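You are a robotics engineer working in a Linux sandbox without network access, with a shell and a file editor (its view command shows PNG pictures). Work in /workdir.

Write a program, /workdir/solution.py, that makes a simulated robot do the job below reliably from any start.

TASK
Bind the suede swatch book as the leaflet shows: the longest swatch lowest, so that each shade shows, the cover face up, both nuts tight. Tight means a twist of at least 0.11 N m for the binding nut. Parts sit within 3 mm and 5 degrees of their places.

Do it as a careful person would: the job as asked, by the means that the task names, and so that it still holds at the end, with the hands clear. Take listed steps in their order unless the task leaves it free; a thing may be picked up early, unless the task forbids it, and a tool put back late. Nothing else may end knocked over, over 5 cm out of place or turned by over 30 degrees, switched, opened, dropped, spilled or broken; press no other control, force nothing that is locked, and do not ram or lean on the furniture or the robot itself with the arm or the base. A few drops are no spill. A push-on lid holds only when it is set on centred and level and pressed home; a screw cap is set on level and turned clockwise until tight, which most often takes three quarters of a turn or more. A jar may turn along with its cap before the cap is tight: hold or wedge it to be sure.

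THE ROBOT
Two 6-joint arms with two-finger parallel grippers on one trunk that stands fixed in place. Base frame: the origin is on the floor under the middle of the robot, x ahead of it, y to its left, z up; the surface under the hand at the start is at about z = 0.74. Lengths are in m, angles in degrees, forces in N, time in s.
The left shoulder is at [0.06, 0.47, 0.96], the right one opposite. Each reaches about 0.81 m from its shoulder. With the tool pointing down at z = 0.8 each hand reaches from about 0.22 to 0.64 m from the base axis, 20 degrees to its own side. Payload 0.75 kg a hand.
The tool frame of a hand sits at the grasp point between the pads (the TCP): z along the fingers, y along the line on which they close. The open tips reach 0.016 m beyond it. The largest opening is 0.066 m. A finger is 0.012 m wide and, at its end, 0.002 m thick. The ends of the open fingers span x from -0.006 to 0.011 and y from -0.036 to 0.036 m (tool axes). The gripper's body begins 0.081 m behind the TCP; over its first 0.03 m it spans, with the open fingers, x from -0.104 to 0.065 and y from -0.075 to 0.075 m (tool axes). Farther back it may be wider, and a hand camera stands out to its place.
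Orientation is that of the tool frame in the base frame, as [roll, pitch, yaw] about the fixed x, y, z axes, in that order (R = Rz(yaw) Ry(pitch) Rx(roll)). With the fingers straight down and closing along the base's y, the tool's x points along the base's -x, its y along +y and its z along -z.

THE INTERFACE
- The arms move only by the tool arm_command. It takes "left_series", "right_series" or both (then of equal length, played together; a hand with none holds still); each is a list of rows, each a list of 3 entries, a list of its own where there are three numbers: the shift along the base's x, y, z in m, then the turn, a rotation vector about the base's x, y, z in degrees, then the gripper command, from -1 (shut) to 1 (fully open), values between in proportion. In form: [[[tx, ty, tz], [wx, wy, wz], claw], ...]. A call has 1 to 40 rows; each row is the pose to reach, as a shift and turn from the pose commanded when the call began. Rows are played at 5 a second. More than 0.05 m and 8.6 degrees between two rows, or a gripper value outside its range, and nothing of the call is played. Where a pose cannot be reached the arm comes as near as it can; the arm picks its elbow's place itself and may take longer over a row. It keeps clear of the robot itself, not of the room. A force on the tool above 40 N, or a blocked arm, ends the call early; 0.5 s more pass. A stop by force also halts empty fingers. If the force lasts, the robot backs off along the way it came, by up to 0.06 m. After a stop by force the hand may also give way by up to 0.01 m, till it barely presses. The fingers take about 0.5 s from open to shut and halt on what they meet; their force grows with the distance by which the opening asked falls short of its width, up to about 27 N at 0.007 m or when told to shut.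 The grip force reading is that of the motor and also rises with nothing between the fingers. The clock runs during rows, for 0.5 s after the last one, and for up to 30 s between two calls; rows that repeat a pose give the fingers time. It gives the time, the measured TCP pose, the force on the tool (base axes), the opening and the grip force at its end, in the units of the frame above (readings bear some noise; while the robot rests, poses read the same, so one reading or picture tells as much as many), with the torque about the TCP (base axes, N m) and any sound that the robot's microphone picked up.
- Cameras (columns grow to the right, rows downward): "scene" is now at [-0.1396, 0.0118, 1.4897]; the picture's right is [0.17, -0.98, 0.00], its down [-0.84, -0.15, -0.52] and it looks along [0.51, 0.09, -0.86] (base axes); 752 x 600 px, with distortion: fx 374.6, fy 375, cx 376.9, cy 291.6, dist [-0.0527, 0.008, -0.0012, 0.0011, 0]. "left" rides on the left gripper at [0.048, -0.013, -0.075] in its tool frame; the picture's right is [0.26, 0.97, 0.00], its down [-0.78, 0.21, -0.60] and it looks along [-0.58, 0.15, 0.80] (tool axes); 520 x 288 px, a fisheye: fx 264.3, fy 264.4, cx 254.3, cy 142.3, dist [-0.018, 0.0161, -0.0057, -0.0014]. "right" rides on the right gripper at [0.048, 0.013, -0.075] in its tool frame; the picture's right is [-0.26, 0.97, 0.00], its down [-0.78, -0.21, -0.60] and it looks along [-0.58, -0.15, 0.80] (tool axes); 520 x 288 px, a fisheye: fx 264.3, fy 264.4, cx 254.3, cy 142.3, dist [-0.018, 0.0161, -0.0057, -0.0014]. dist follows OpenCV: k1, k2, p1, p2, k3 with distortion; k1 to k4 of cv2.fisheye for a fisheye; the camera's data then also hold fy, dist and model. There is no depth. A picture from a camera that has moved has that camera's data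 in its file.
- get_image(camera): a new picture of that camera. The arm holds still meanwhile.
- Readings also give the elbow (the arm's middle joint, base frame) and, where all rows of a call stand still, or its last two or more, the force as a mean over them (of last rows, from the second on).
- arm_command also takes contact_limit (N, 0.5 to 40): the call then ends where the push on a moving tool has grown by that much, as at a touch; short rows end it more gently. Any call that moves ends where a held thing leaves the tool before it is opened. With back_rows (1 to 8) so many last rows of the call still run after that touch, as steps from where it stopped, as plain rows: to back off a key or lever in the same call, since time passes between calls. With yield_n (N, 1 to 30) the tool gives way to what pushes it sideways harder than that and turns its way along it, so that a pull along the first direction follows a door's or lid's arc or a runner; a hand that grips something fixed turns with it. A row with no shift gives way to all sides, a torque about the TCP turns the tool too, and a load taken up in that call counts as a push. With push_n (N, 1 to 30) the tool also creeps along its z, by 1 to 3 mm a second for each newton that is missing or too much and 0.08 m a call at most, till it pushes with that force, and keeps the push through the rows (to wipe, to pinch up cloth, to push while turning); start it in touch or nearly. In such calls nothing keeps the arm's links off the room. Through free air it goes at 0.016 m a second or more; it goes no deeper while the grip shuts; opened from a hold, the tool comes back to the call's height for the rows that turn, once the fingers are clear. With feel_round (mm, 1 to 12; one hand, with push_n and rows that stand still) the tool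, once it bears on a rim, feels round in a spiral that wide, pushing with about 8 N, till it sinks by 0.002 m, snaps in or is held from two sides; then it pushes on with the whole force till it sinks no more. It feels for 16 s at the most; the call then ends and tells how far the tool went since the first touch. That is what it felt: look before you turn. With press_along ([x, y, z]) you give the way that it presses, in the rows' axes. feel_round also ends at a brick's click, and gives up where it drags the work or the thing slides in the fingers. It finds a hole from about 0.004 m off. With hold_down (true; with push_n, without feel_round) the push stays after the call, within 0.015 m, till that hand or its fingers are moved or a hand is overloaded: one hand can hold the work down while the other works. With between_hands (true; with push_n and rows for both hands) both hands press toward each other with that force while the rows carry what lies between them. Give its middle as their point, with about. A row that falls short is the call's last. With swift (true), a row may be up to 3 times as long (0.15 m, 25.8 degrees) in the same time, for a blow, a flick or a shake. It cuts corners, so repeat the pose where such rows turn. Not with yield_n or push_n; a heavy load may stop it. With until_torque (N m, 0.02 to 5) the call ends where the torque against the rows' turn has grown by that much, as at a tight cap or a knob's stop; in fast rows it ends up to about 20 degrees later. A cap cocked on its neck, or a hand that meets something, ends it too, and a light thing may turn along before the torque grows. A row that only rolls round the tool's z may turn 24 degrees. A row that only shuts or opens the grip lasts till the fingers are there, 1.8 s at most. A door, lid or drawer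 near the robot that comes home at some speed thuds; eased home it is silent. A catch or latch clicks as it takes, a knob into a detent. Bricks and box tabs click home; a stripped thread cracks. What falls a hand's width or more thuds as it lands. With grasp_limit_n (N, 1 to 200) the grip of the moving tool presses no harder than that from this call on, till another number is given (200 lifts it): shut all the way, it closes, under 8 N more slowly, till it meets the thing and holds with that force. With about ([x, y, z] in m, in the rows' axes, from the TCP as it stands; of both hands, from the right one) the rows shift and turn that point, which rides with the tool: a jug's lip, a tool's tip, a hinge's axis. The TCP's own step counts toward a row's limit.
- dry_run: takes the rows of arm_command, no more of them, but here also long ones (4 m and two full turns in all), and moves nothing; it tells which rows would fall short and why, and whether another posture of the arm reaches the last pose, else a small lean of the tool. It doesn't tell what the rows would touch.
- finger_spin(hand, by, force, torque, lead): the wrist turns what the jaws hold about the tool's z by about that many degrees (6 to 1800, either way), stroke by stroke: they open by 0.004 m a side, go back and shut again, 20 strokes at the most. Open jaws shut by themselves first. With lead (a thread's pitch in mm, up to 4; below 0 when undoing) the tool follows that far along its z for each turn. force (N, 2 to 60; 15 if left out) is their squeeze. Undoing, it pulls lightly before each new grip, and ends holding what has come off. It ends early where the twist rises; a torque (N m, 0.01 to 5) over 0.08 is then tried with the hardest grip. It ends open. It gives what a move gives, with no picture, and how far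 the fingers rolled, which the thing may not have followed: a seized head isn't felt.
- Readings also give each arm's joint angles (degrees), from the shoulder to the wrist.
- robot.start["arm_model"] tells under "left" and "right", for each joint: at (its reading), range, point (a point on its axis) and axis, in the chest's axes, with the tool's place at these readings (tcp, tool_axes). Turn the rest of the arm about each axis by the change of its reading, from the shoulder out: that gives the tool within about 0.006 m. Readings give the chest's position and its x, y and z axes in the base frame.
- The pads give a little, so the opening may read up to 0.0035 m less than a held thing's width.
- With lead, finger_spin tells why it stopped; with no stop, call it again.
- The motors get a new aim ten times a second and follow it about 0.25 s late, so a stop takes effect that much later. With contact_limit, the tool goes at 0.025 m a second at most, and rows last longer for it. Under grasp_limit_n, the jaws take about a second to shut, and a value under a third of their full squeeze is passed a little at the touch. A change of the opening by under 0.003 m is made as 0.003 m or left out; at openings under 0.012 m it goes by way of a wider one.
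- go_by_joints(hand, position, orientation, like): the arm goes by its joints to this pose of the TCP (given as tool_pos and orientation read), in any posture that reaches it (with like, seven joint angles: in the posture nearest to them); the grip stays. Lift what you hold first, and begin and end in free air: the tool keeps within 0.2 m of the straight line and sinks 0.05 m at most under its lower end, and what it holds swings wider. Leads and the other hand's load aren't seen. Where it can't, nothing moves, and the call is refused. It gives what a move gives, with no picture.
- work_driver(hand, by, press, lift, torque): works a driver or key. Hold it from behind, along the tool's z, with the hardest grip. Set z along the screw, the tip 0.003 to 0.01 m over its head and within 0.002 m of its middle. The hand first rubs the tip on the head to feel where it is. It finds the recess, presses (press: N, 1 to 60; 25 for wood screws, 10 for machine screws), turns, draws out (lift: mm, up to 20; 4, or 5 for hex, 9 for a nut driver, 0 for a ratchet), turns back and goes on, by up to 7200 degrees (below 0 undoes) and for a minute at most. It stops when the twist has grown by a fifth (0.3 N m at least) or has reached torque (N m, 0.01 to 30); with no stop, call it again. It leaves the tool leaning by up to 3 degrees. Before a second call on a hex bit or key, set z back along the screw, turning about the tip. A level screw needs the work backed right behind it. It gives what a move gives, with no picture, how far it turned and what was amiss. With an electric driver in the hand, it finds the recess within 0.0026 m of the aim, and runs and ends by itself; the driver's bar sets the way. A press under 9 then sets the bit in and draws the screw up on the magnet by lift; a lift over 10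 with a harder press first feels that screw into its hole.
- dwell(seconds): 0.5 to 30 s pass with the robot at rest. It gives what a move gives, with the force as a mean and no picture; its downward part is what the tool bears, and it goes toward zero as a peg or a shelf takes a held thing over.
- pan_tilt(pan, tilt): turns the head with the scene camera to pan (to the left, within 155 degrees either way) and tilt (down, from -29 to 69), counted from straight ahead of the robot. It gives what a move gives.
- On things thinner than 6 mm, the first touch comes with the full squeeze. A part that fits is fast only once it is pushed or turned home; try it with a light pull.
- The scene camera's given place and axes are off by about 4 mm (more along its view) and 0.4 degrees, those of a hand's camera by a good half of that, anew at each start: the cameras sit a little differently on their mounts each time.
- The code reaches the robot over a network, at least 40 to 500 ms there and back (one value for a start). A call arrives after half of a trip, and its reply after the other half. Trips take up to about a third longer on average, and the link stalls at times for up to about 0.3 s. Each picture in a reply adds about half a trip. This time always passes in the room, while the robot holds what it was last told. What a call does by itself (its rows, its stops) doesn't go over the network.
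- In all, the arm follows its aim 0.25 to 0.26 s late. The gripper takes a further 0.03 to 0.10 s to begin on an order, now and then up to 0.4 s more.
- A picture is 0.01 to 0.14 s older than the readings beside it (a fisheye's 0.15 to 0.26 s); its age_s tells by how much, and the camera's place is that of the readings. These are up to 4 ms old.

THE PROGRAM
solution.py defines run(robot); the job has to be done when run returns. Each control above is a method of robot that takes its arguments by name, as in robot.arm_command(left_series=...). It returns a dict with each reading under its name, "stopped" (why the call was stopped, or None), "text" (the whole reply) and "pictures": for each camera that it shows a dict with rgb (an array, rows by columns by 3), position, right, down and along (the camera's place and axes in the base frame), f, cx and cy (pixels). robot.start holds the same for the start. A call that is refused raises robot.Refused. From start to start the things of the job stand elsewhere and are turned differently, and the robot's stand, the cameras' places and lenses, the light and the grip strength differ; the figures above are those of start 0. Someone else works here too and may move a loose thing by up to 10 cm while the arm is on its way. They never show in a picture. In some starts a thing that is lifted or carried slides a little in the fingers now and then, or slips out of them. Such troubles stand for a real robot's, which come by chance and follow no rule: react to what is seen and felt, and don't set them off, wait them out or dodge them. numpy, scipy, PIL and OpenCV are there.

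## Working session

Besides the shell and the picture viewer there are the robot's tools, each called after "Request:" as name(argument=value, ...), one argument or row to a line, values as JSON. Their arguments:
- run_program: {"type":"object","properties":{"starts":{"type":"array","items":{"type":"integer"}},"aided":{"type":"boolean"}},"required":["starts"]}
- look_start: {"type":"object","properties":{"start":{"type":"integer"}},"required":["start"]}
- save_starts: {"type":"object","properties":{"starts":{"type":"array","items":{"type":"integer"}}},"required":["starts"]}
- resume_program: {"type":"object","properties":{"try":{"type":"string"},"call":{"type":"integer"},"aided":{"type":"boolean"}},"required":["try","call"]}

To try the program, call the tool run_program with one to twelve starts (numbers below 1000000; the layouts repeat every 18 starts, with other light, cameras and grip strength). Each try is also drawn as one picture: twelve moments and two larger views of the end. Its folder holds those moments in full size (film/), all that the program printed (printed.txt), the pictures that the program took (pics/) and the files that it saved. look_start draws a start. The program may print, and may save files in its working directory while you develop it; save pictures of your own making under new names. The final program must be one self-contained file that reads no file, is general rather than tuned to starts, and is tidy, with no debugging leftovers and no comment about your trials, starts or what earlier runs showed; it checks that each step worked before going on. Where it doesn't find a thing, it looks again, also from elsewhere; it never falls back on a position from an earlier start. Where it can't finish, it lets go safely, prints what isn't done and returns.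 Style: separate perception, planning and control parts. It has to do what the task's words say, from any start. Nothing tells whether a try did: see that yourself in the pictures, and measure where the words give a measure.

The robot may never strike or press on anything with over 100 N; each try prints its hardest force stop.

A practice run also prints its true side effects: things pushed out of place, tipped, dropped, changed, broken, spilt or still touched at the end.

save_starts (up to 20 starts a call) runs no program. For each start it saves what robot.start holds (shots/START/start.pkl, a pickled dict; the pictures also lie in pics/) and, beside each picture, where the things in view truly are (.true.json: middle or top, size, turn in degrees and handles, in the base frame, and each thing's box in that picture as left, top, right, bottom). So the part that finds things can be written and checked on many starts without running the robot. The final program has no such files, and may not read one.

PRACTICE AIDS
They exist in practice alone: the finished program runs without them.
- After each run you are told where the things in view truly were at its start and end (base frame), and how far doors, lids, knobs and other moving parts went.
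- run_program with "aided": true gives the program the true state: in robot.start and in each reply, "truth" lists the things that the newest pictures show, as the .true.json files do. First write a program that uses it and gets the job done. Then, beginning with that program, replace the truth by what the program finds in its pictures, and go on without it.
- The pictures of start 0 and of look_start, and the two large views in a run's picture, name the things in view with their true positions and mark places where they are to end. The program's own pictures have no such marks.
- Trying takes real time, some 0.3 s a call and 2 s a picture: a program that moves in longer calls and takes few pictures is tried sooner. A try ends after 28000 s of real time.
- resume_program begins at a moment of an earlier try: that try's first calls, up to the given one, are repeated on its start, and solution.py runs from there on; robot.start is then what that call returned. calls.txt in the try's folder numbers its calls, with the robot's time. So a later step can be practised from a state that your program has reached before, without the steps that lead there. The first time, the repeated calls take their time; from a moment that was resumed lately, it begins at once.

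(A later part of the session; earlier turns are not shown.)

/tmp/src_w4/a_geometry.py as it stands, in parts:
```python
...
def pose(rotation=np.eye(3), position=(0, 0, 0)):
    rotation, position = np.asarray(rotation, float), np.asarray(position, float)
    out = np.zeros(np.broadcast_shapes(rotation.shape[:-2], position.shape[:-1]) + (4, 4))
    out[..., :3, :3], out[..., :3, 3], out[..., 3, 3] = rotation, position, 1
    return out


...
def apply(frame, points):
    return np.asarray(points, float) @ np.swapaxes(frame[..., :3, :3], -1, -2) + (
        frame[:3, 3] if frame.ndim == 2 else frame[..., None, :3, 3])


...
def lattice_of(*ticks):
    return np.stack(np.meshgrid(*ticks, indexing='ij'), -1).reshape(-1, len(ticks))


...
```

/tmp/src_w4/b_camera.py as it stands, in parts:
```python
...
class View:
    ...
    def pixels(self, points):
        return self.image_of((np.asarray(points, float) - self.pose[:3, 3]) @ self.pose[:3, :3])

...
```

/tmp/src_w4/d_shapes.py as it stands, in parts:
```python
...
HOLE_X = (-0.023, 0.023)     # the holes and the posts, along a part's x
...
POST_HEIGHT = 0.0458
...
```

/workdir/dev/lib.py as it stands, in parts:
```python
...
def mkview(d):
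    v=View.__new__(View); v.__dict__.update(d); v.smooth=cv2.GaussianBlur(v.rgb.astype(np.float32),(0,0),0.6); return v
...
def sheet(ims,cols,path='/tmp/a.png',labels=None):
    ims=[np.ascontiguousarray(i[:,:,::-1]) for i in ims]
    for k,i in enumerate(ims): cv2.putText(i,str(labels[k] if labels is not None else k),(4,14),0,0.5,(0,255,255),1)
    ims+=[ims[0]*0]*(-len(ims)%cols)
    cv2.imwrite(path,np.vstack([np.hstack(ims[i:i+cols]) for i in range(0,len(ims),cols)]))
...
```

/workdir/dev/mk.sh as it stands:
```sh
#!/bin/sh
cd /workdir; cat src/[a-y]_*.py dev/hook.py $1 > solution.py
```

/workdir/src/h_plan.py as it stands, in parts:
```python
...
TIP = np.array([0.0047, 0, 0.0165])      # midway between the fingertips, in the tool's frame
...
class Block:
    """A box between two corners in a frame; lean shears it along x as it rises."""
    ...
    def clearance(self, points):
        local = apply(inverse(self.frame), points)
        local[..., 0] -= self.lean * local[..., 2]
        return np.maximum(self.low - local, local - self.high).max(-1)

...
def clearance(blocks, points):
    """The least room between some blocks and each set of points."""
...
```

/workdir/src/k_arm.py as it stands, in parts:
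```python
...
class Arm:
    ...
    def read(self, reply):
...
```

```bash
cd /workdir; cat > dev/t37.py <<'EOF'
import pickle,numpy as np,glob
exec(''.join(open(f).read() for f in sorted(glob.glob('src/[a-y]_*.py'))))
out,_=pickle.load(open('runs/041_start1/keep.pkl','rb'))
T=np.array([t for t,w in out if 'body' in w]); y=apply(T,TIP[None])[:,0,1]
P=np.vstack([lattice_of([0.0],[-0.035,0.035],[0.0165]),lattice_of([-0.035,0.065],[0],[-0.075]),lattice_of([0],[-0.075,0.075],[-0.075]),lattice_of([-0.045,0.045],[-0.045,0.045],[-0.12,-0.2])])
np.set_printoptions(precision=0,suppress=True,linewidth=200)
for x0,z0 in ((0.185,0.85),(0.195,0.85),(0.19,0.86),(0.2,0.86)):
    c=Block(np.eye(4),(-1,-1,0),(x0,1,z0)).clearance(apply(T,P)).min(-1)*1000
    print(x0,z0,np.sort(c[y<0.3])[::3],c[y<0.3].max(), np.sort(c[y>0.3])[-8:])
EOF
python dev/t37.py; grep -n -B8 -A3 -m1 "SETBACK" runs/038_start0/trace.txt | cut -c1-220; tail -12 runs/038_start0/calls.txt;  grep -n "SETBACK\|=====" runs/038_start6/trace.txt | cut -c1-160 | tail -32
```

```text
0.185 0.85 [-13. -11. -10. -10.  -9.  -9.  -8.  -7.  -5.  -4.  -4.  -4.  -4.   0.   1.   5.   5.   6.   7.   7.   8.  13.  15.  16.] 18.612739665907874 [28. 30. 30. 30. 30. 32. 33. 36.]
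0.195 0.85 [-21. -20. -19. -19. -19. -18. -17. -15. -14. -14. -14. -13. -10.  -9.  -5.  -5.  -4.  -4.  -3.  -3.  -2.   3.   5.   6.] 8.612739665907865 [28. 30. 30. 30. 30. 32. 33. 36.]
0.19 0.86 [-23. -16. -15. -15. -14. -14. -13. -12. -12. -10. -10.  -9.  -9.  -5.  -4.  -0.   0.   1.   1.   2.   3.   8.  10.  11.] 11.499999999999954 [20. 20. 20. 20. 21. 22. 23. 26.]
0.2 0.86 [-26. -25. -25. -24. -24. -23. -23. -22. -20. -19. -19. -19. -15. -14. -14. -10. -10.  -9.  -8.  -8.  -7.  -2.  -0.   1.] 3.6127396659078603 [18. 20. 20. 20. 20. 22. 23. 26.]
241- -> _enter_posts True
242-    glide z43.7 [ 0.0 -0.1  0.3 -1.1 -0.2  0.2] F [ 0.0 -1.3 -1.7]
243-  find_book v84 binding plate [0.0 0.4 0.0 0.0 0.0 0.0] 0.88 0.87 0.89 0.90 0.73 0.54
244-===== _fasten0 t=784.7
245-hold_book
246-    glide z24.5 [ 10.9   0.3 -23.2   0.0   0.2  -1.0] F [-0.3 -1.1  6.9]
247-    glide z18.5 [ 13.7   0.1 -28.8   0.2   0.3  -0.9] F [-1.1 -2.8  7.1]
248-    glide z14.5 [ 15.8  -0.1 -33.3   0.4   0.5  -1.0] F [-0.2  0.1  4.9]
249:  SETBACK the right hand does not rest on the book
250- ! hold_book Setback('the right hand does not rest on the book')
251-##### afresh t=820.5 back 354 45 763 y-138 t0; brown 355 47 748 y-138 t0; red 359 51 751 y-138 t0; orange 365 55 754 y-138 t0; beige 368 59 758 y-138 t0; green 373 63 761 y-137 t0; blue 378 68 765 y-138 t0; grey 382 
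252-  survey v86
403 1000.6 s arm_command
404 1001.1 s get_image
405 1009.1 s arm_command
406 1015.9 s arm_command
407 1022.6 s arm_command
408 1024.4 s arm_command
409 1025.8 s arm_command
410 1027.8 s arm_command
411 1029.4 s arm_command
412 1031.7 s arm_command
413 1033.1 s arm_command
414 1041.4 s arm_command
1:===== _get_ready t=4.3
7:===== _place_board t=61.1
20:===== _bindbrown t=112.1
40:===== _bindred t=166.9
63:===== _bindorange t=227.1
83:===== _bindbeige t=282.5
130:===== _bindgreen t=388.4
165:===== _bindblue t=468.9
197:===== _bindgrey t=545.6
220:===== _bindfront t=605.2
224:  SETBACK the front cover has moved
237:  SETBACK the front cover is askew in the hand
262:===== _bindbinding t=724.9
290:===== _fasten0 t=790.0
326:  SETBACK the right arm was stopped: stopped in row 7 (right hand): the held thing left the tool; the commanded pose is now the measured one
336:  SETBACK the left hand does not rest on the book
347:  SETBACK the book is not where it was
357:  SETBACK the book is not where it was
367:  SETBACK the book is not where it was
377:  SETBACK the book is not where it was
378:===== _stand_down t=1157.2
```

```bash
cd /workdir; awk '$2>783 && $2<822' runs/038_start0/calls.txt; cat > dev/x14.py <<'EOF'
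def run(robot):
    print(robot.start['text'][:1300])
EOF
dev/mk.sh dev/x14.py; sed -n 290,340p runs/038_start6/trace.txt | cut -c1-200
```

```text
346 784.7 s arm_command
347 785.2 s get_image
348 787.6 s arm_command
349 793.0 s arm_command
350 801.1 s arm_command
351 803.3 s arm_command
352 803.8 s get_image
353 807.7 s arm_command
354 813.0 s arm_command
355 818.7 s arm_command
356 820.5 s arm_command
357 821.9 s arm_command
===== _fasten0 t=790.0
take left t=790 stretch 0.488
  find_nut v100  [4.8 1.6 0.0 0.0 0.0 0.0] 0.58 0.83 nan nan nan nan
  find_nut v101  [ 0.0 -0.2 -0.0 -0.0 -0.0  0.0] 0.71 0.75 nan nan nan nan
    glide z9.0 [-1.5  1.7 -2.5  0.4  0.5 -0.2] F [-5.7  6.4  1.9]
    glide z4.0 [-0.6  0.9 -0.2  0.2  0.3 -0.2] F [-3.0  2.6  2.7]
    glide z0.0 [ 0.2 -0.4  0.5 -0.2  0.0  0.0] F [-2.4  2.0  1.3]
  find_nut v102  [ 0.5 -0.9 -0.0 -0.0  0.0 -0.0] 0.77 0.71 nan nan nan nan
lay_down left t=817 stretch 0.492
  find_nut v103  [-0.2 -0.0  0.0 -0.0 -0.0  0.0] 0.80 0.45 nan nan nan nan
    glide z8.0 [ 0.2  0.5  0.4  0.0 -0.2 -0.2] F [-0.9  2.9  1.8]
    glide z3.0 [ 1.7 -0.0  0.9 -0.1 -0.6  0.1] F [-0.9  0.1  2.7]
    glide z0.0 [ 0.7  0.3  0.4 -0.0 -0.3 -0.0] F [-1.3  3.0  3.8]
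hold_book
    glide z24.5 [-1.3  0.4  0.5 -0.2 -0.1 -0.2] F [-2.1  2.2  2.6]
    glide z18.5 [ 0.2 -0.6 -0.4  0.0  0.1 -0.1] F [-2.0  1.9  3.0]
    glide z14.5 [ 0.4 -0.9 -0.9  0.2  0.1 -0.1] F [-2.2  2.0  2.5]
take right t=733 stretch 0.344
  find_nut v105  [ 0.7 -1.5 -0.0 -0.0  0.0 -0.0] 0.77 0.61 nan nan nan nan
  find_nut v106  [-0.2  0.1 -0.0 -0.0  0.0 -0.0] 0.77 0.73 nan nan nan nan
    glide z8.9 [ 0.4  1.3  3.0 -0.2 -0.3  0.1] F [-1.5 -1.8  2.0]
    glide z3.9 [ 0.8  1.6  1.7 -0.1 -0.3  0.1] F [-0.4 -1.6  1.8]
    glide z-0.1 [ 0.7 -0.2 -1.0 -0.6 -0.3 -0.1] F [-1.6 -2.3  2.1]
  find_nut v107  [-0.3  0.8  0.0 -0.0  0.0 -0.0] 0.81 0.64 nan nan nan nan
start_on_post
  find_book v108 binding plate [-0.9  5.4  0.0  0.0  0.0 -1.5] 0.86 0.56 0.75 0.87 0.74 0.75
_enter_post
  find_nut v109  [-0.0  0.0 -0.0 -0.0 -0.0  0.0] 0.94 0.70 nan nan nan nan
    glide z56.8 [ 0.9  0.1  1.0 -0.2 -0.4  0.0] F [ 0.8 -0.5  1.2]
    glide z51.8 [-1.6 -0.9 -2.4 -0.8  0.6 -0.3] F [-3.1 -6.2  0.0]
    glide z47.8 [ 0.0 -1.2 -0.2 -0.9  0.2 -0.0] F [-0.6 -2.6  2.7]
    glide z56.8 [ 0.3 -0.1  0.4 -0.3  0.2 -0.0] F [-1.1 -1.4  2.5]
    glide z51.8 [ 0.6  0.3  1.3 -0.3  0.2 -0.0] F [-0.4 -1.9  1.3]
    glide z47.8 [ 0.0 -0.4 -0.3 -0.6  0.4 -0.0] F [ 0.1 -2.7  1.7]
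    glide z42.8 [ 0.7  0.1  0.6 -0.5  0.3  0.0] F [ 0.3 -0.5  5.0]
 -> _enter_post True
  SETBACK the right arm was stopped: stopped in row 7 (right hand): the held thing left the tool; the commanded pose is now the measured one
 ! start_on_post Setback('the right arm was stopped: stopped in row 7 (right hand): the held thing left the tool; the commanded pose is now the measured one')
##### afresh t=910.8 back 286 5 763 y65 t0; brown 286 3 748 y65 t0; red 284 -2 751 y65 t0; orange 281 -8 755 y65 t0; beige 279 -14 758 y65 t0; green 276 -19 761 y65 t0; blue 273 -24 765 y66 t0; grey 2
  survey v110
stock book [258.0 -41.0  63.7] nuts [654.0 274.0]
  find_book v111 binding plate [ 2.4 -0.9  0.0  0.0  0.0 -1.3] 0.76 0.45 0.70 0.88 nan 0.55
hold_book
    glide z24.5 [11.6 -6.2 -4.5  0.4  0.0  0.4] F [-4.6  5.1  2.0]
    glide z18.5 [10.4 -6.1 -3.9 -0.2 -1.5  0.1] F [-5.5  6.0  1.9]
    glide z14.5 [ 9.3 -8.2 -4.9 -0.5 -2.8 -0.5] F [-0.6  1.2  2.4]
  SETBACK the left hand does not rest on the book
 ! hold_book Setback('the left hand does not rest on the book')
##### afresh t=960.0 back 282 8 763 y62 t0; brown 282 6 748 y62 t0; red 279 0 751 y62 t0; orange 276 -5 754 y62 t0; beige 273 -10 758 y61 t0; green 271 -15 761 y62 t0; blue 267 -21 765 y62 t0; grey 26
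  survey v113
stock book [259.8 -39.2  62.5] nuts [656.0 276.0]
```

Request:
resume_program(
  try="038_start0",
  call=353,
  aided=true,
)

```text
start 0: the program ran to its end; ended at 808 s after 0 calls; force stops 0; side effects: none; picture: runs/042_start0/film.png
truly, at the start (base frame, m): back board middle [0.397, 0.086, 0.763], turned 144.0 degrees; brown swatch middle [0.466, -0.147, 0.758], turned -93.0 degrees; red swatch middle [0.405, 0.328, 0.758], turned -84.0 degrees; orange swatch middle [0.316, -0.14, 0.758], turned -93.0 degrees; beige swatch middle [0.554, 0.343, 0.758], turned -84.0 degrees; green swatch middle [0.33, 0.32, 0.758], turned -84.0 degrees; blue swatch middle [0.541, -0.15, 0.758], turned -93.0 degrees; grey swatch middle [0.48, 0.335, 0.758], turned -84.0 degrees; front cover middle [0.391, -0.143, 0.758], turned -93.0 degrees; binding plate middle [0.524, 0.06, 0.757], turned -91.0 degrees; binding nut middle [0.348, 0.222, 0.746], turned 4.0 degrees; binding nut middle [0.576, 0.032, 0.746], turned 52.0 degrees; swatch rack middle [0.429, -0.145, 0.748], turned -93.0 degrees; plate rest middle [0.524, 0.06, 0.747], turned -91.0 degrees; swatch rack middle [0.442, 0.332, 0.748], turned -84.0 degrees; swatch book leaflet middle [0.679, 0.07, 0.885], turned -90.0 degrees
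truly, at the end (base frame, m): back board middle [0.354, 0.045, 0.763], turned -138.0 degrees; brown swatch middle [0.355, 0.047, 0.748], turned -138.0 degrees; red swatch middle [0.359, 0.051, 0.751], turned -138.0 degrees; orange swatch middle [0.365, 0.055, 0.754], turned -138.0 degrees; beige swatch middle [0.368, 0.059, 0.758], turned -138.0 degrees; green swatch middle [0.373, 0.063, 0.761], turned -137.0 degrees; blue swatch middle [0.378, 0.068, 0.765], turned -138.0 degrees; grey swatch middle [0.382, 0.071, 0.768], turned -138.0 degrees; front cover middle [0.387, 0.075, 0.771], turned -138.0 degrees; binding plate middle [0.393, 0.081, 0.775], turned -138.0 degrees; binding nut middle [0.348, 0.222, 0.746], turned 4.0 degrees; binding nut middle [0.576, 0.032, 0.746], turned 52.0 degrees; swatch rack middle [0.429, -0.145, 0.748], turned -93.0 degrees; plate rest middle [0.524, 0.06, 0.747], turned -91.0 degrees; brass letter middle [0.392, 0.502, 0.763], turned -90.0 degrees; brass type middle [0.392, 0.554, 0.763], turned -90.0 degrees
time: 807.7
left_tool_pos: [0.2426, 0.4719, 1.0517]
left_orientation: [-176.0, 3.1, -176.5]
left_wrist_force: [2.5, -0.7, 1.5]
left_wrist_torque: [0.0, 0.01, 0.03]
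left_grip_width: 0.0362
left_finger_force: 0.0
left_joint angles: [-5.2, -36.0, 0.0, 123.5, 4.1, 89.5, -1.7]
left_elbow: [-0.0669, 0.4588, 1.2379]
right_tool_pos: [0.2964, -0.0133, 0.8025]
right_orientation: [-178.7, -28.9, 15.0]
right_wrist_force: [-0.4, -1.2, 7.0]
right_wrist_torque: [-0.21, 0.76, 0.32]
right_grip_width: 0.0
right_finger_force: 20.7
right_joint angles: [71.3, 35.2, 0.0, 94.9, -38.8, 38.4, -95.5]
right_elbow: [0.1309, -0.2601, 1.1711]
right hand out of reach, approached as far as the arm can: row 13 (row 13: the arm would meet the robot's body; short by 0.004 m and 0.0 degrees)
right joints allow a turn about the tool's z of: [270.0, 0.0]
chest position: [-0.0, 0.0, 0.9601]
chest axes: [[1.0, 0.0, 0.0], [0.0, 1.0, 0.0], [0.0, 0.0, 1.0]]
head pan, tilt: [9.9, 52.0]
```

View /workdir/runs/038_start6/film.png

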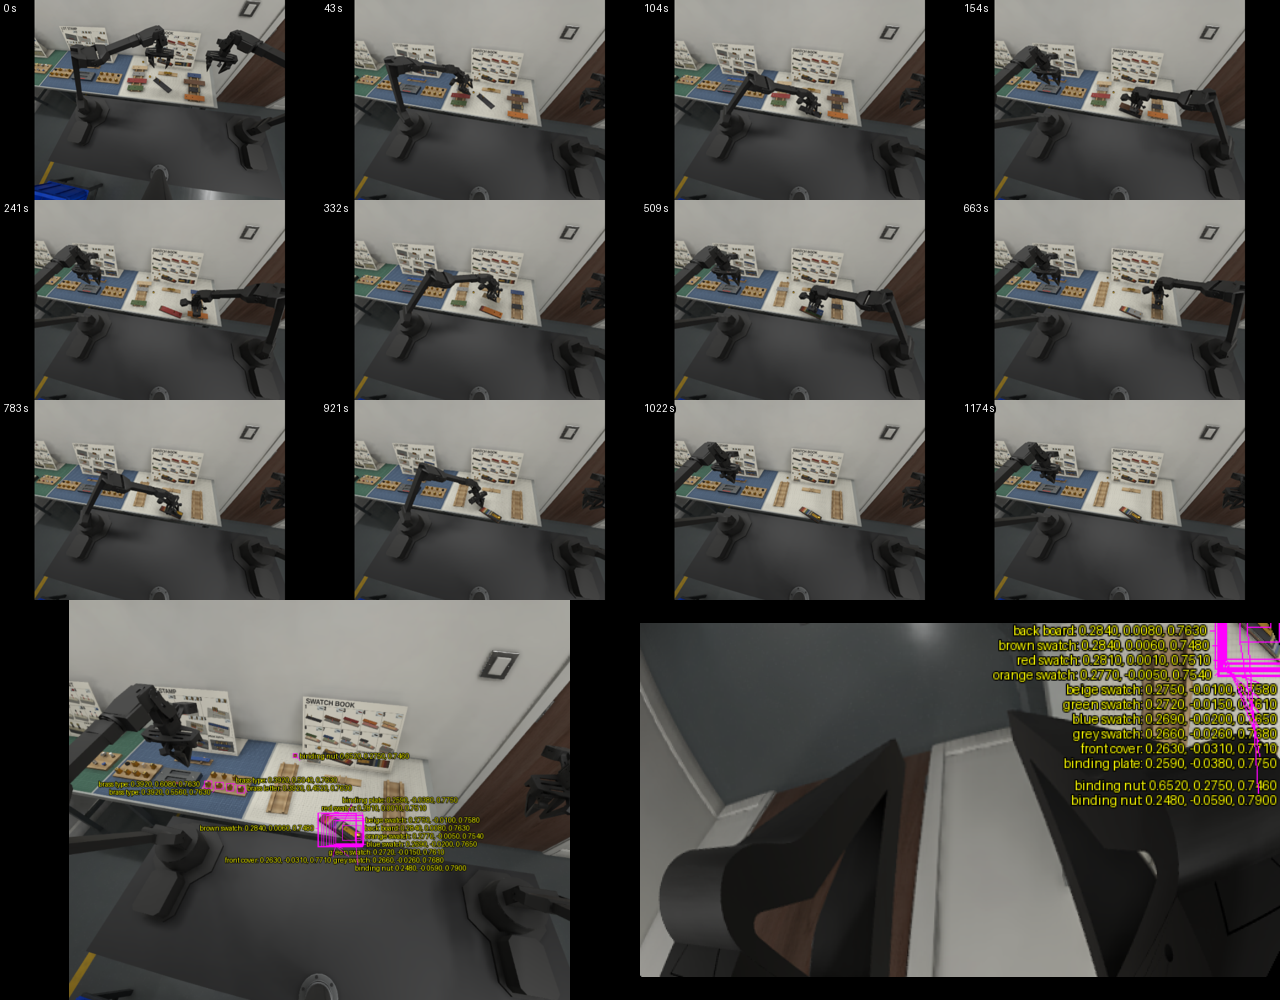

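```bash
cd /workdir; cat > dev/t37.py <<'EOF'
import pickle,numpy as np,glob
exec(''.join(open(f).read() for f in sorted(glob.glob('src/[a-y]_*.py'))))
out,_=pickle.load(open('runs/041_start1/keep.pkl','rb'))
T=[t for t,w in out if 'body' in w]
T+=[pose(Rotation.from_euler('xyz',o,degrees=True).as_matrix(),p) for o,p in (([-178.7,-28.9,15],[0.2964,-0.0133,0.8025]),([-177.8,-24.1,65.6],[0.2317,0.169,0.8339]))]
T=np.array(T); y=apply(T,TIP[None])[:,0,1]
P=np.vstack([lattice_of([0.0],[-0.035,0.035],[0.0165]),lattice_of([-0.11,0.065],[-0.025,0.025],[-0.072]),lattice_of([-0.035,0.035],[-0.075,0.075],[-0.075])])
np.set_printoptions(precision=0,suppress=True,linewidth=200)
for x0,z0 in ((0.19,0.83),(0.19,0.84),(0.2,0.83),(0.2,0.84),(0.21,0.84)):
    c=Block(np.eye(4),(-1,-1,0),(x0,1,z0)).clearance(apply(T,P)).min(-1)*1000
    print(x0,z0,np.sort(c[y<0.3])[::4],c[y<0.3].max(),c[-2:], np.sort(c[y>0.3])[-4:])
EOF
python dev/t37.py; sed -n 1,12p runs/038_start6/trace.txt | cut -c1-420; grep -n "find_book" runs/038_start6/trace.txt | cut -c1-100 | tail -32 | awk '$5>1.5||$5<-1.5||1' | tail -26
```

```text
0.19 0.83 [-18. -13. -12. -12. -10. -10.  -8.  -5.  -2.  -2.   0.   1.   1.   2.   2.   5.   8.  10.  13.] 13.612739665907869 [-17.  12.] [50. 50. 50. 52.]
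0.19 0.84 [-28. -16. -15. -14. -13. -12. -12. -10.  -9.  -8.  -5.  -4.  -0.   1.   2.   3.   8.  10.  13.] 13.612739665907869 [-27.  12.] [40. 40. 40. 42.]
0.2 0.83 [-23. -22. -18. -18. -12. -12. -10. -10. -10. -10.  -8.  -8.  -5.  -2.  -2.  -0.   1.   2.   5.] 4.724357969779325 [-18.   2.] [50. 50. 50. 52.]
0.2 0.84 [-28. -23. -22. -22. -20. -20. -18. -15. -12. -12. -10.  -9.  -9.  -8.  -8.  -5.  -2.  -0.   3.] 3.6127396659078603 [-27.   2.] [40. 40. 40. 42.]
0.21 0.84 [-33. -32. -28. -28. -22. -22. -20. -20. -20. -20. -18. -18. -15. -12. -12. -10.  -9.  -8.  -5.] -5.275642030220684 [-28.  -8.] [40. 40. 40. 42.]
===== _get_ready t=4.3
  survey v0
stock book [ 450.3  107.3 -128.0] brown [ 471.2 -199.7  759.2  -90.8] red [426.3 282.4 759.2 -86.5] orange [ 319.6 -196.8  759.2  -91.0] beige [579.4 293.2 759.2 -85.3] green [350.2 277.4 759.2 -86.2] blue [ 547.2 -201.0  759.2  -90.9] grey [504.0 288.2 759.2 -85.5] front [ 395.5 -198.2  759.2  -90.1] binding [546.2  30.8 759.0 -90.9] nuts [494.0 184.0] [668.0 282.0]
calibrate right t=4 stretch 0.347
calibrate left t=3 stretch 0.347
  find_book v9 back board [11.7 -5.4 -0.0  0.0 -0.0  0.3] 0.93 0.94 0.87 0.95 0.59 0.59
===== _place_board t=61.1
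take left back board t=61 stretch 0.496
  find_flat v10 back board [ 0.0  0.0 -0.2 -0.1 -0.0 -0.1] 0.97 0.95 0.97 0.96 0.50 0.76
  find_flat v11 back board [-0.1 -0.0 -0.0 -0.0 -0.0  0.0] 0.97 0.96 0.97 nan 0.71 0.74
    glide z10.9 [-1.2 -1.4 -1.2 -0.4  0.4 -0.1] F [-5.6  9.5  2.1]
    glide z5.9 [ 0.3 -0.2 -0.5  0.1 -0.1  0.2] F [-3.3  4.3  2.1]
116:  find_book v44 orange swatch [-0.2 -0.1  0.0  0.0  0.0  0.2] 0.83 0.18 0.73 0.91 0.72 0.76
129:  find_book v47 beige swatch [-1.0  5.7  0.0  0.0  0.0 -3.2] 0.54 0.59 0.62 0.87 0.47 0.62
139:  find_book v51 beige swatch [-0.1 -0.1  0.0  0.0  0.0  0.8] 0.65 0.14 0.60 nan 0.76 0.84
151:  find_book v54 beige swatch [-0.7  0.3  0.0  0.0  0.0 -0.0] 0.65 0.32 0.52 nan 0.82 0.84
164:  find_book v57 green swatch [-0.4 -0.1  0.0  0.0  0.0 -0.5] 0.90 0.81 0.87 0.92 0.52 0.65
174:  find_book v61 green swatch [ 0.0 -0.8  0.0  0.0  0.0  0.1] 0.81 0.97 0.96 nan 0.53 0.51
186:  find_book v64 green swatch [ 0.0 -0.2  0.0  0.0  0.0  0.1] 0.83 0.96 0.95 nan 0.52 0.52
196:  find_book v67 blue swatch [ 0.6  1.3  0.0  0.0  0.0 -0.1] 0.91 0.02 nan 0.03 0.24 0.45
206:  find_book v71 blue swatch [ 0.3 -0.3  0.0  0.0  0.0  0.1] 0.02 0.79 0.10 nan 0.60 0.55
219:  find_book v74 grey swatch [-0.5 -0.5  0.0  0.0  0.0  0.1] 0.60 0.44 0.68 0.92 0.68 0.53
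229:  find_book v78 grey swatch [0.1 0.0 0.0 0.0 0.0 0.1] 0.57 0.69 0.31 0.91 0.48 0.58
242:  find_book v83 grey swatch [0.0 0.1 0.0 0.0 0.0 0.0] 0.56 0.72 0.29 0.93 0.60 0.56
251:  find_book v87 grey swatch [-0.1 -0.3  0.0  0.0  0.0 -0.3] 0.78 0.64 0.74 nan 0.42 0.48
261:  find_book v90 front cover [ 0.6  0.2  0.0  0.0  0.0 -0.3] 0.93 0.94 0.96 nan 0.51 0.31
279:  find_book v96 front cover [ 0.1  0.3  0.0  0.0  0.0 -0.0] 0.93 0.79 0.94 0.93 0.55 0.49
289:  find_book v99 binding plate [ 0.2  1.6  0.0  0.0  0.0 -0.0] 0.72 0.68 0.67 0.88 0.60 0.51
315:  find_book v108 binding plate [-0.9  5.4  0.0  0.0  0.0 -1.5] 0.86 0.56 0.75 0.87 0.74 0.75
331:  find_book v111 binding plate [ 2.4 -0.9  0.0  0.0  0.0 -1.3] 0.76 0.45 0.70 0.88 nan 0.55
341:  find_book v114 binding plate [0.0 0.1 0.0 0.0 0.0 0.0] 0.76 0.36 0.77 0.90 nan 0.54
346:  find_book v116 binding plate NONE 0.77 0.58 0.47 nan nan nan
351:  find_book v118 binding plate [-0.0 -0.1  0.0  0.0  0.0 -0.0] 0.77 0.44 0.76 0.90 nan 0.49
356:  find_book v120 binding plate NONE 0.81 0.61 0.45 nan nan nan
361:  find_book v122 binding plate [-0.1 -0.1  0.0  0.0  0.0 -0.4] 0.78 0.33 0.79 0.89 nan 0.52
366:  find_book v124 binding plate NONE 0.75 0.60 0.45 nan nan nan
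371:  find_book v126 binding plate [ 0.7 -0.4  0.0  0.0  0.0 -0.2] 0.76 0.42 0.82 0.74 nan 0.53
376:  find_book v128 binding plate NONE 0.78 0.62 0.44 nan nan nan
```

```bash
cd /workdir; for s in 2 5; do echo "--- $s"; n=$(grep -n "is not seen in the book" runs/038_start$s/trace.txt | head -1 | cut -d: -f1); sed -n "$((n-30)),$((n+3))p" runs/038_start$s/trace.txt | cut -c1-330; done
```

```text
--- 2
 -> _enter_posts False
  find_book v63 green swatch [-0.4 -0.2  0.0  0.0  0.0 -0.2] 0.81 0.96 0.78 nan 0.50 0.49
_enter_posts right t=471 stretch 0.586
  find_held v64 blue swatch [-0.3  0.2 -1.1 -4.4 -0.0 -0.0] 0.89 0.97 nan 0.95 nan 0.55
    glide z60.3 [-1.4 -0.1  1.8  0.1  0.2 -0.0] F [-1.1 -1.1  1.4]
    glide z55.3 [-0.6  0.1  0.5  0.1 -0.1 -0.1] F [-3.5 -3.3  1.8]
    glide z52.3 [ 0.1 -0.8 -0.7  0.2 -0.3  0.4] F [-2.9 -4.2  1.5]
    glide z60.3 [-0.1 -0.4 -0.2  0.0 -0.0 -0.1] F [-3.1 -5.4  1.5]
    glide z55.3 [ 0.4 -0.3 -1.8  0.2 -0.3  0.2] F [-4.3 -7.2  1.5]
    glide z52.3 [-0.9  0.5  2.0  0.2  0.1 -0.0] F [-1.0 -1.8  2.0]
    glide z60.3 [-1.4 -0.3  3.5  0.1  0.3  0.1] F [-0.8 -1.5  1.8]
    glide z55.3 [ 0.2 -0.1  0.1  0.1 -0.2  0.0] F [-1.6 -2.6  2.3]
    glide z52.3 [ 1.0 -0.4 -2.1 -0.0 -0.5 -0.0] F [-4.4 -7.7  2.4]
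    glide z60.3 [ 0.1  0.4  0.5  0.0 -0.2 -0.3] F [-2.0 -4.5  2.3]
    glide z55.3 [-0.1  0.4  0.4 -0.0 -0.2 -0.2] F [-3.0 -3.5  1.4]
    glide z52.3 [-0.2  0.3 -0.1  0.0 -0.2 -0.2] F [-3.1 -3.4  2.4]
    glide z43.3 [-1.6  0.1  5.3  0.0  0.2 -0.2] F [-4.8 -7.3  5.0]
  find_held v65 blue swatch [ 0.1 -0.2  0.8  3.3 -0.1 -0.0] 0.84 0.96 nan 0.68 nan 0.48
 -> _enter_posts False
  find_book v66 green swatch [-0.1  0.2  0.0  0.0  0.0 -0.0] 0.71 0.96 0.78 nan 0.59 0.57
_enter_posts right t=511 stretch 0.582
  find_held v67 blue swatch [-0.1  0.3 -0.8 -3.7  0.2 -0.0] 0.87 0.97 nan 0.91 nan 0.55
    glide z60.3 [-1.1  1.0  3.0  0.1  0.4 -0.2] F [-0.1  0.4  1.3]
    glide z55.3 [-0.1 -1.0 -0.5 -0.2  0.0  0.1] F [-3.7 -4.8  2.2]
    glide z52.3 [ 0.1  0.0 -0.4 -0.1 -0.1 -0.1] F [-2.9 -4.6  1.1]
    glide z43.3 [ 0.0  0.3  0.9 -0.1 -0.0 -0.2] F [-2.1 -2.1  2.2]
  find_held v68 blue swatch [ 1.2  0.1 -0.3 -1.6  0.0  0.0] 0.84 0.94 nan 0.80 nan 0.26
 -> _enter_posts True
    glide z31.4 [-4.1  0.3 11.1 -1.4  1.6 -0.1] F [-3.9 -4.9  7.6]
  find_book v69 blue swatch NONE 0.95 0.01 0.06 0.81 0.26 0.14
  SETBACK the blue swatch is not seen in the book
 ! put_on_posts Setback('the blue swatch is not seen in the book')
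##### afresh t=532.2 back 357 115 763 y-102 t0; brown 358 117 748 y-101 t0; red 359 123 751 y-102 t0; orange 360 129 755 y-102 t0; beige 362 135 758 y-102 t0; green 363 141 762 y-101 t0; blue 364 147 781 y-102 t1; grey 454 368 758 y-71 t0; front 392 -95 758 y-89 t0; binding 528 146 757 y-89 t0; nut 438 128 746 y-137 t0; nut 613 
  survey v70
--- 5
  find_book v69 orange swatch [-1.6  5.7  0.0  0.0  0.0 -2.6] 0.81 0.86 0.81 nan 0.41 0.55
===== _bindbeige t=580.8
take left beige swatch t=581 stretch 0.509
  find_flat v70 beige swatch [-2.0 -3.4 -0.2  0.0 -0.0 -0.3] 0.78 0.73 0.41 nan 0.61 0.89
  find_flat v71 beige swatch [-0.1 -0.1 -0.1 -0.0  0.0  0.0] 0.77 0.75 0.48 nan 0.60 0.69
    glide z23.2 [ 0.5 -1.3 -1.0 -0.7  0.0 -0.2] F [-4.3  1.4  2.6]
    glide z18.2 [ 0.3 -1.4 -0.3 -0.8  0.1 -0.1] F [-4.8 -0.2  3.1]
    glide z14.2 [-0.1  0.7 -1.5 -0.2  0.2  0.1] F [-1.4 -0.6  1.0]
  find_held v72 beige swatch [ 0.1  0.5  0.1 -0.0  0.2 -0.2] 0.80 0.80 0.58 nan 0.61 0.55
put_on_posts left t=598 stretch 0.504
  find_book v73 orange swatch [ 0.3 -0.3  0.0  0.0  0.0 -0.0] 0.01 0.91 0.64 0.86 0.45 0.55
_enter_posts left t=604 stretch 0.559
  find_held v74 beige swatch [-0.0  0.1  0.0  0.0 -0.1  0.1] 0.82 0.82 0.74 nan 0.47 0.58
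    glide z60.3 [-0.4  0.1  1.2 -0.1 -0.0  0.1] F [-1.5  1.4  2.1]
    glide z55.3 [-0.7  0.7  1.2 -0.0 -0.0  0.3] F [-1.7  0.4  2.7]
    glide z52.3 [ 0.4  0.1 -0.1 -0.1 -0.3 -0.2] F [-1.6  1.7  0.7]
    glide z43.3 [ 0.4  0.9  3.2 -0.0 -0.3 -0.1] F [-1.3  1.5  3.9]
  find_held v75 beige swatch [ 0.1 -0.1  1.1  0.1  2.4  0.1] 0.66 0.75 0.68 nan 0.58 0.63
 -> _enter_posts False
  find_book v76 orange swatch [0.2 0.5 0.0 0.0 0.0 0.6] 0.85 0.83 0.85 nan 0.64 0.59
_enter_posts left t=623 stretch 0.397
  find_held v77 beige swatch [-0.0  0.0  0.1 -0.1  0.1  0.1] 0.76 0.81 0.73 nan 0.56 0.61
    glide z60.3 [-0.6 -0.8 -1.6 -0.6  0.2 -0.0] F [-5.1  4.0  1.8]
    glide z55.3 [-0.8 -0.2  0.8 -0.5  0.2  0.1] F [-1.0  0.8  1.2]
    glide z52.3 [-0.6 -0.0  0.7 -0.5  0.2  0.2] F [-1.4  1.2  2.9]
    glide z43.3 [-0.6 -0.2 -0.8 -0.7  0.2  0.3] F [-2.7  2.7  2.6]
  find_held v78 beige swatch [ 0.1  0.0  0.1  0.2  0.1 -0.1] 0.51 0.67 0.62 nan 0.43 0.68
 -> _enter_posts True
    glide z24.7 [ 0.2  2.6 14.6 -0.2 -0.6  0.2] F [-6.5 10.4 18.9]
  find_book v79 beige swatch NONE 0.12 0.01 0.13 nan 0.32 0.57
  SETBACK the beige swatch is not seen in the book
 ! put_on_posts Setback('the beige swatch is not seen in the book')
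##### afresh t=644.5 back 334 31 763 y-138 t0; brown 335 32 748 y-138 t0; red 340 37 751 y-139 t0; orange 344 41 755 y-139 t0; beige 350 44 779 y-138 t17; green 317 420 758 y-119 t0; blue 526 -129 758 y-88 t0; grey 448 347 758 y-119 t0; front 376 -135 758 y-88 t0; binding 541 65 757 y-85 t0; nut 345 205 746 y68 t0; nut 478 29 74
  survey v80
```

```bash
cd /workdir; cat dev/fv.py; for s in 0 1 2 4 5 6; do echo "-- $s"; grep -A1 "_enter_posts True" runs/038_start$s/trace.txt | grep glide | cut -c1-100; done
```

```text
from lib import *
# fv.py rundir cols z idx... : views with what was found in them
d=sorted(glob.glob('/workdir/runs/%s*/log.pkl'%sys.argv[1]))[-1]; L=pickle.load(open(d,'rb')); V={e[2]['n']:mkview(e[2]) for e in L if e[0]=='view'}
P={p.name:p for p in PILE}; ims=[]; z=float(sys.argv[3]); idx=[int(x) for x in sys.argv[4:]]
for i in idx:
    im=cv2.resize(V[i].rgb,None,fx=z,fy=z,interpolation=cv2.INTER_CUBIC)
    for e in L:
        if e[0]=='find' and e[2]==i:
            g=[x for x in e[3] if isinstance(x,np.ndarray)][0]; F=g if e[4] is None else e[4]
            if 'nut' in e[1]: o=nut_outline
            elif e[1]=='find_book': o=book_outline(P[e[3][0]],(0,1)); F=F@shift(z=top_of(P[e[3][0]]))
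            else: o=P[e[3][0]].outline
            draw(V[i],o,F,z=z,im=im,col=(255,0,255) if e[4] is None else (0,255,255))
    ims.append(im)
sheet(ims,int(sys.argv[2]),labels=idx)
-- 0
    glide z12.4 [ 1.3 -0.2 -0.1 -2.2 -0.6 -0.0] F [ -4.8 -10.6   3.2]
    glide z16.2 [-0.7 -0.6  0.3 -0.0  0.3 -0.0] F [-1.2  2.7  4.5]
    glide z20.1 [ 0.4  2.8 14.9  0.2 -0.2  0.1] F [-4.6  6.6 18.2]
    glide z24.2 [-0.3  0.4  0.0 -0.1  0.2 -0.2] F [-1.2  0.8  3.2]
    glide z27.2 [-0.6  1.7 13.7  0.1  0.9  0.1] F [-7.1  8.5 18.0]
    glide z31.4 [-0.8 -0.9  4.6 -0.5  0.1  0.1] F [-2.2 -5.7  5.8]
    glide z32.8 [-0.2  1.6  9.9  0.4  0.9 -0.2] F [-4.4  3.7 11.6]
    glide z38.2 [-1.3 -0.2  3.8  0.1  0.5 -0.1] F [1.4 2.4 3.3]
    glide z43.7 [ 0.0 -0.1  0.3 -1.1 -0.2  0.2] F [ 0.0 -1.3 -1.7]
-- 1
    glide z14.7 [-2.9  0.0  2.2 -0.7  0.1 -0.3] F [1.1 2.8 3.6]
-- 2
    glide z17.3 [-0.1 -0.9  0.3  3.8  1.4 -0.2] F [-0.9 -0.1  1.9]
    glide z16.4 [ 0.1  0.0  1.0 -1.0 -0.4  0.2] F [-1.8  2.4  3.5]
    glide z18.8 [-0.5  0.2  0.6 -0.6  0.4  0.2] F [-1.8  1.3  3.1]
    glide z22.3 [ 0.8  0.4  0.1 -0.3  0.8 -0.1] F [0.7 0.3 3.2]
    glide z27.2 [ 0.7  0.7  1.5 -0.3  2.6 -0.3] F [-0.3  1.4  3.5]
    glide z31.4 [-4.1  0.3 11.1 -1.4  1.6 -0.1] F [-3.9 -4.9  7.6]
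-- 4
    glide z12.0 [-0.5  0.2  1.0 -0.1 -0.2 -0.3] F [-0.7 -3.4  2.3]
-- 5
    glide z20.9 [-0.1 -0.6  1.9 10.5  0.5  0.2] F [-0.2 -2.0  2.6]
    glide z16.5 [-0.3  2.4  1.6  0.2 -0.1  0.0] F [0.6 0.3 2.2]
    glide z19.8 [-0.6 -0.2  0.6 -0.4  0.4  0.3] F [-4.3  4.6  5.2]
    glide z24.7 [ 0.2  2.6 14.6 -0.2 -0.6  0.2] F [-6.5 10.4 18.9]
-- 6
    glide z13.0 [ 0.1 -0.2  0.5 -0.1  0.2 -0.0] F [-2.3 -5.2  3.0]
    glide z18.8 [ 0.0  0.4 -0.7 -0.7 -1.5 -0.1] F [-4.8  7.6  3.6]
    glide z19.4 [-0.1 -0.2  0.4  0.5  1.2 -0.1] F [-2.8 -3.6  2.7]
    glide z24.3 [-0.4 -0.4  0.3  1.3 -0.6 -0.1] F [-2.0  5.1  3.4]
    glide z28.1 [-0.3 -0.7  1.1  0.3  0.0  0.1] F [-0.6  0.1  2.4]
    glide z29.1 [ 1.8 -0.1 11.3 -0.4  0.5 -0.0] F [-3.6 -7.2 14.5]
    glide z33.6 [-0.6 -1.1  0.7  0.4  0.2  0.1] F [-0.2 -0.3  1.5]
    glide z37.9 [ 0.6 -0.1  1.1  0.0  0.6 -0.2] F [-2.1 -2.5  2.9]
    glide z44.0 [ 0.6 -0.6  0.5 -0.2 -3.2  0.2] F [-0.9  4.0  2.5]
```

```bash
cd /workdir/dev; cat > t38.py <<'EOF'
from lib import *
L=pickle.load(open('/workdir/runs/038_start5/log.pkl','rb')); V={e[2]['n']:mkview(e[2]) for e in L if e[0]=='view'}
fs=[e for e in L if e[0]=='find' and e[1]=='find_book' and e[4] is not None]
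rows=[]
for e in fs:
    v=V[e[2]]; B=e[4]
    for p in (0,1):
        tip=apply(B,[[HOLE_X[p],0,POST_HEIGHT]])[0]; d=tip-v.pose[:3,3]; rows.append((np.linalg.norm(d),np.degrees(np.arctan2(np.hypot(*d[:2]),-d[2])),e[2],p,B))
rows=[r for r in rows if r[1]>40]; rows.sort(key=lambda r:r[0]); ims=[]
for d,ang,n,p,B in rows[:8]:
    v=V[n]; pts=apply(B,[[HOLE_X[p],0,POST_HEIGHT-0.008],[HOLE_X[p],0,POST_HEIGHT],[HOLE_X[p],0,POST_HEIGHT-0.0065]]); px=v.pixels(pts); c=px[0]
    M=np.array([[6,0,160-6*c[0]],[0,6,160-6*c[1]]]); im=cv2.warpAffine(v.rgb,M,(320,320),flags=cv2.INTER_CUBIC)
    for q in px[1:]: cv2.circle(im,tuple((M@[*q,1]).round().astype(int).tolist()),2,(255,0,255),-1)
    ims.append(im); print(n,p,round(d,3),round(ang))
sheet(ims,4)
EOF
python t38.py
```

```text
22 1 0.177 42
52 1 0.179 44
55 1 0.179 45
66 1 0.18 46
34 1 0.181 45
43 1 0.182 46
37 1 0.184 47
40 1 0.184 47
```

View /tmp/a.png

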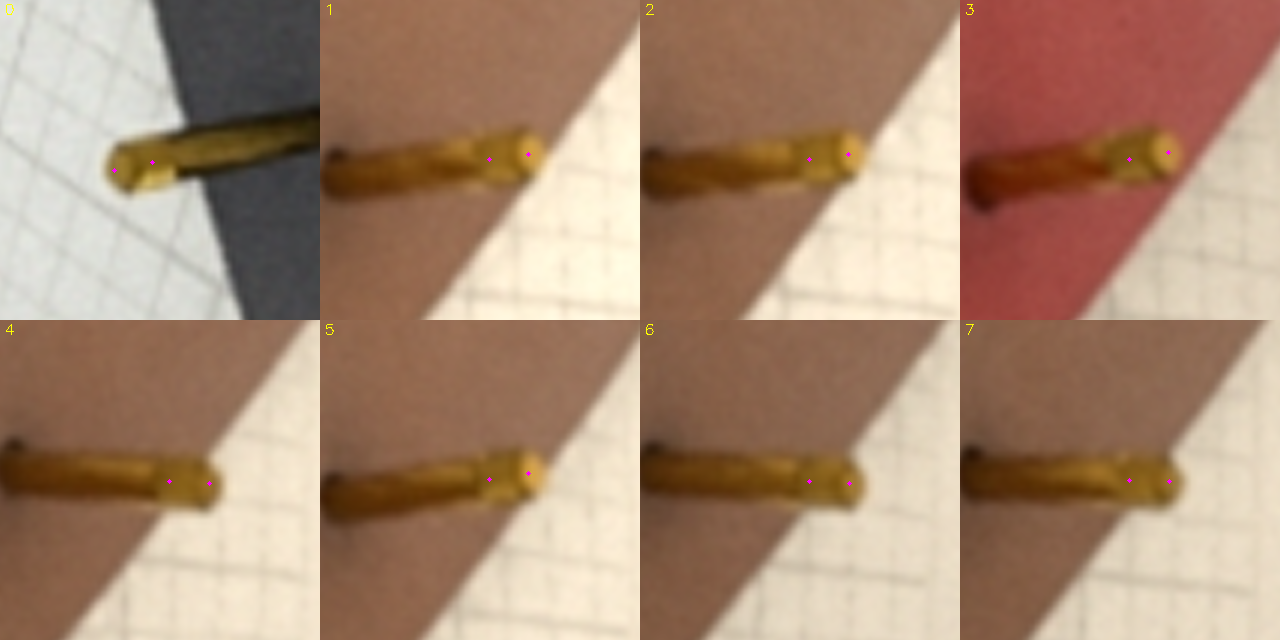

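```bash
cd /workdir; f=runs/038_start5/trace.txt; for n in $(grep -n "SETBACK" $f | head -3 | cut -d: -f1); do sed -n "$((n-5)),$((n+5))p" $f | grep -v "^    glide" | cut -c1-400; echo ...; done;  echo; f=runs/038_start2/trace.txt; for n in $(grep -n "SETBACK" $f | head -2 | cut -d: -f1); do sed -n "$((n-5)),$((n+2))p" $f | cut -c1-200; echo ...; done; f=runs/038_start6/trace.txt; for n in $(grep -n "SETBACK" $f | head -2 | cut -d: -f1); do sed -n "$((n-3)),$((n))p" $f | cut -c1-200; echo ...; done
```

```text
  find_flat v11 back board [-0.2 -0.1  0.1  0.1  0.0 -0.0] 0.95 0.96 0.97 nan 0.58 0.69
  find_held v12 back board NONE 0.44 0.27 0.81 nan 0.10 0.12
  SETBACK the back board is askew in the hand
 ! take Setback('the back board is askew in the hand')
##### afresh t=86.6 back 353 80 763 y-56 t0; brown 451 -132 758 y-88 t0; red 382 383 758 y-119 t0; orange 301 -137 758 y-88 t0; beige 513 310 758 y-119 t0; green 317 420 758 y-119 t0; blue 526 -129 758 y-88 t0; grey 448 347 758 y-119 t0; front 376 -135 758 y-88 t0; binding 541 65 757 y-85 t0; nut 345 205 746 y68 t0; nut 478 29 746 y-33 t0
  survey v13
stock book [328.3 126.3 -57.2] brown [ 449.6 -130.8  759.2  -88.6] red [ 386.8  380.6  759.2 -119.5] orange [ 301.7 -135.2  759.2  -88.2] beige [ 517.3  307.0  759.2 -118.9] green [ 322.0  417.3  759.2 -119.5] blue [ 524.0 -127.7  759.2  -88.7] grey [ 452.2  344.0  759.2 -119.4] front [ 375.7 -132.7  759.2  -88.1] binding [541.5  64.6 759.0 -85.1] nuts [472.0  28.0] [352.0 204.0]
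  find_book v14 back board [ 0.4 -3.8  0.0  0.0  0.0  1.2] 0.88 0.96 0.82 0.97 0.64 0.57
...
  find_held v28 red swatch [ 2.1  1.8  2.9 -1.6  0.4  0.6] 0.80 0.84 0.93 nan 0.46 0.48
put_on_posts left t=237 stretch 0.385
  SETBACK the left arm was stopped: stopped in row 5 (left hand): the held thing left the tool; the commanded pose is now the measured one
 ! put_on_posts Setback('the left arm was stopped: stopped in row 5 (left hand): the held thing left the tool; the commanded pose is now the measured one')
##### afresh t=239.3 back 326 39 763 y-135 t0; brown 327 40 748 y-135 t0; red 381 384 758 y-119 t0; orange 301 -137 758 y-88 t0; beige 513 310 758 y-119 t0; green 317 420 758 y-119 t0; blue 526 -129 758 y-88 t0; grey 448 347 758 y-119 t0; front 376 -135 758 y-88 t0; binding 541 65 757 y-85 t0; nut 345 205 746 y68 t0; nut 478 29 746 y-33 t0; brass 392 552 763 y-90 t0; nut 448 552 754 y90 t0; brass 
  survey v29
stock book [ 365.3   75.9 -135.2] red [ 385.4  381.5  759.2 -119.1] orange [ 301.7 -135.2  759.2  -88.2] beige [ 517.3  307.0  759.2 -118.9] green [ 322.0  417.3  759.2 -119.5] blue [ 524.0 -127.7  759.2  -88.7] grey [ 452.2  344.0  759.2 -119.4] front [ 375.7 -132.7  759.2  -88.1] binding [541.5  64.6 759.0 -85.1] nuts [480.0  28.0] [352.0 204.0]
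  find_book v30 brown swatch [-0.1  0.1  0.0  0.0  0.0  0.0] 0.93 0.93 0.96 0.91 0.37 0.32
...
  find_held v45 red swatch [ 0.0 -0.0  0.0  0.3  0.6 -0.1] 0.94 0.96 0.95 nan 0.68 0.65
 -> _enter_posts False
  SETBACK the red swatch does not go onto the posts
 ! put_on_posts Setback('the red swatch does not go onto the posts')
##### afresh t=394.0 back 327 36 763 y-135 t0; brown 328 37 748 y-135 t0; red 334 42 787 y-135 t0; orange 301 -137 758 y-88 t0; beige 513 310 758 y-119 t0; green 317 420 758 y-119 t0; blue 526 -129 758 y-88 t0; grey 448 347 758 y-119 t0; front 376 -135 758 y-88 t0; binding 541 65 757 y-85 t0; nut 345 205 746 y68 t0; nut 478 29 746 y-33 t0
  survey v46
stock book [ 366.8   74.8 -135.3] orange [ 301.7 -135.2  759.2  -88.2] beige [ 517.3  307.0  759.2 -118.9] green [ 322.0  417.3  759.2 -119.5] blue [ 524.0 -127.7  759.2  -88.7] grey [ 452.2  344.0  759.2 -119.4] front [ 375.7 -132.7  759.2  -88.1] binding [541.5  64.6 759.0  94.9] nuts [480.0  28.0] [352.0 204.0]
lay_down left t=402 stretch 0.344
...

  find_flat v39 green swatch [-0.1 -0.1  0.1 -0.0 -0.2  0.0] 0.72 0.85 nan 0.93 0.70 0.32
    glide z23.1 [-1.5 -2.1 -1.1 -0.4  0.9 -0.1] F [-3.1  3.1  2.3]
    glide z18.1 [-0.9 -0.4 -0.0  0.0  0.8  0.0] F [-3.3  1.5  2.1]
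    glide z14.1 [-0.8 -0.4 -0.9  0.1  0.7 -0.1] F [-2.2  2.3  2.7]
  find_held v40 green swatch NONE 0.77 0.84 nan 0.94 nan 0.21
  SETBACK the green swatch is askew in the hand
 ! take Setback('the green swatch is askew in the hand')
##### afresh t=291.5 back 355 111 763 y-102 t0; brown 356 113 748 y-101 t0; red 357 119 751 y-101 t0; orange 358 125 755 y-101 t0; beige 360 131 758 y-101 t0; green 313 319 758 y-71 t0; blue 542 -92 7
...
    glide z18.0 [ 1.2  0.7 -0.0  0.4 -0.1 -0.1] F [-1.3  0.9  1.8]
    glide z14.0 [ 1.4  1.2  0.3  0.5 -0.2 -0.1] F [-0.1 -0.1  2.4]
  find_held v45 green swatch [ 0.2  1.8 -0.0 -0.0 -0.1 -0.5] 0.78 0.82 nan 0.95 nan 0.28
put_on_posts left t=330 stretch 0.355
  find_book v46 beige swatch NONE 0.40 0.26 0.54 nan 0.75 0.64
  SETBACK the book is not where it was
 ! put_on_posts Setback('the book is not where it was')
##### afresh t=336.0 back 355 111 763 y-102 t0; brown 356 113 748 y-101 t0; red 357 119 751 y-101 t0; orange 358 125 755 y-101 t0; beige 360 131 758 y-101 t0; green 250 193 820 y-132 t0; blue 542 -92 
...
take right front cover t=552 stretch 0.344
  find_flat v75 front cover [-2.8  1.3 -0.2 -0.0 -0.1 -0.8] 0.85 0.80 0.96 nan 0.26 0.70
  find_flat v76 front cover NONE 0.82 0.85 0.96 nan 0.35 0.13
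  SETBACK the front cover has moved
...
    glide z18.1 [-0.6  0.5  0.8  0.0  0.1  0.2] F [-1.9 -2.4  1.3]
    glide z14.1 [ 0.0 -0.1  0.6 -0.1 -0.1  0.2] F [-1.8 -1.9  2.4]
  find_held v81 front cover NONE 0.84 0.88 0.91 nan 0.26 0.15
  SETBACK the front cover is askew in the hand
...
```

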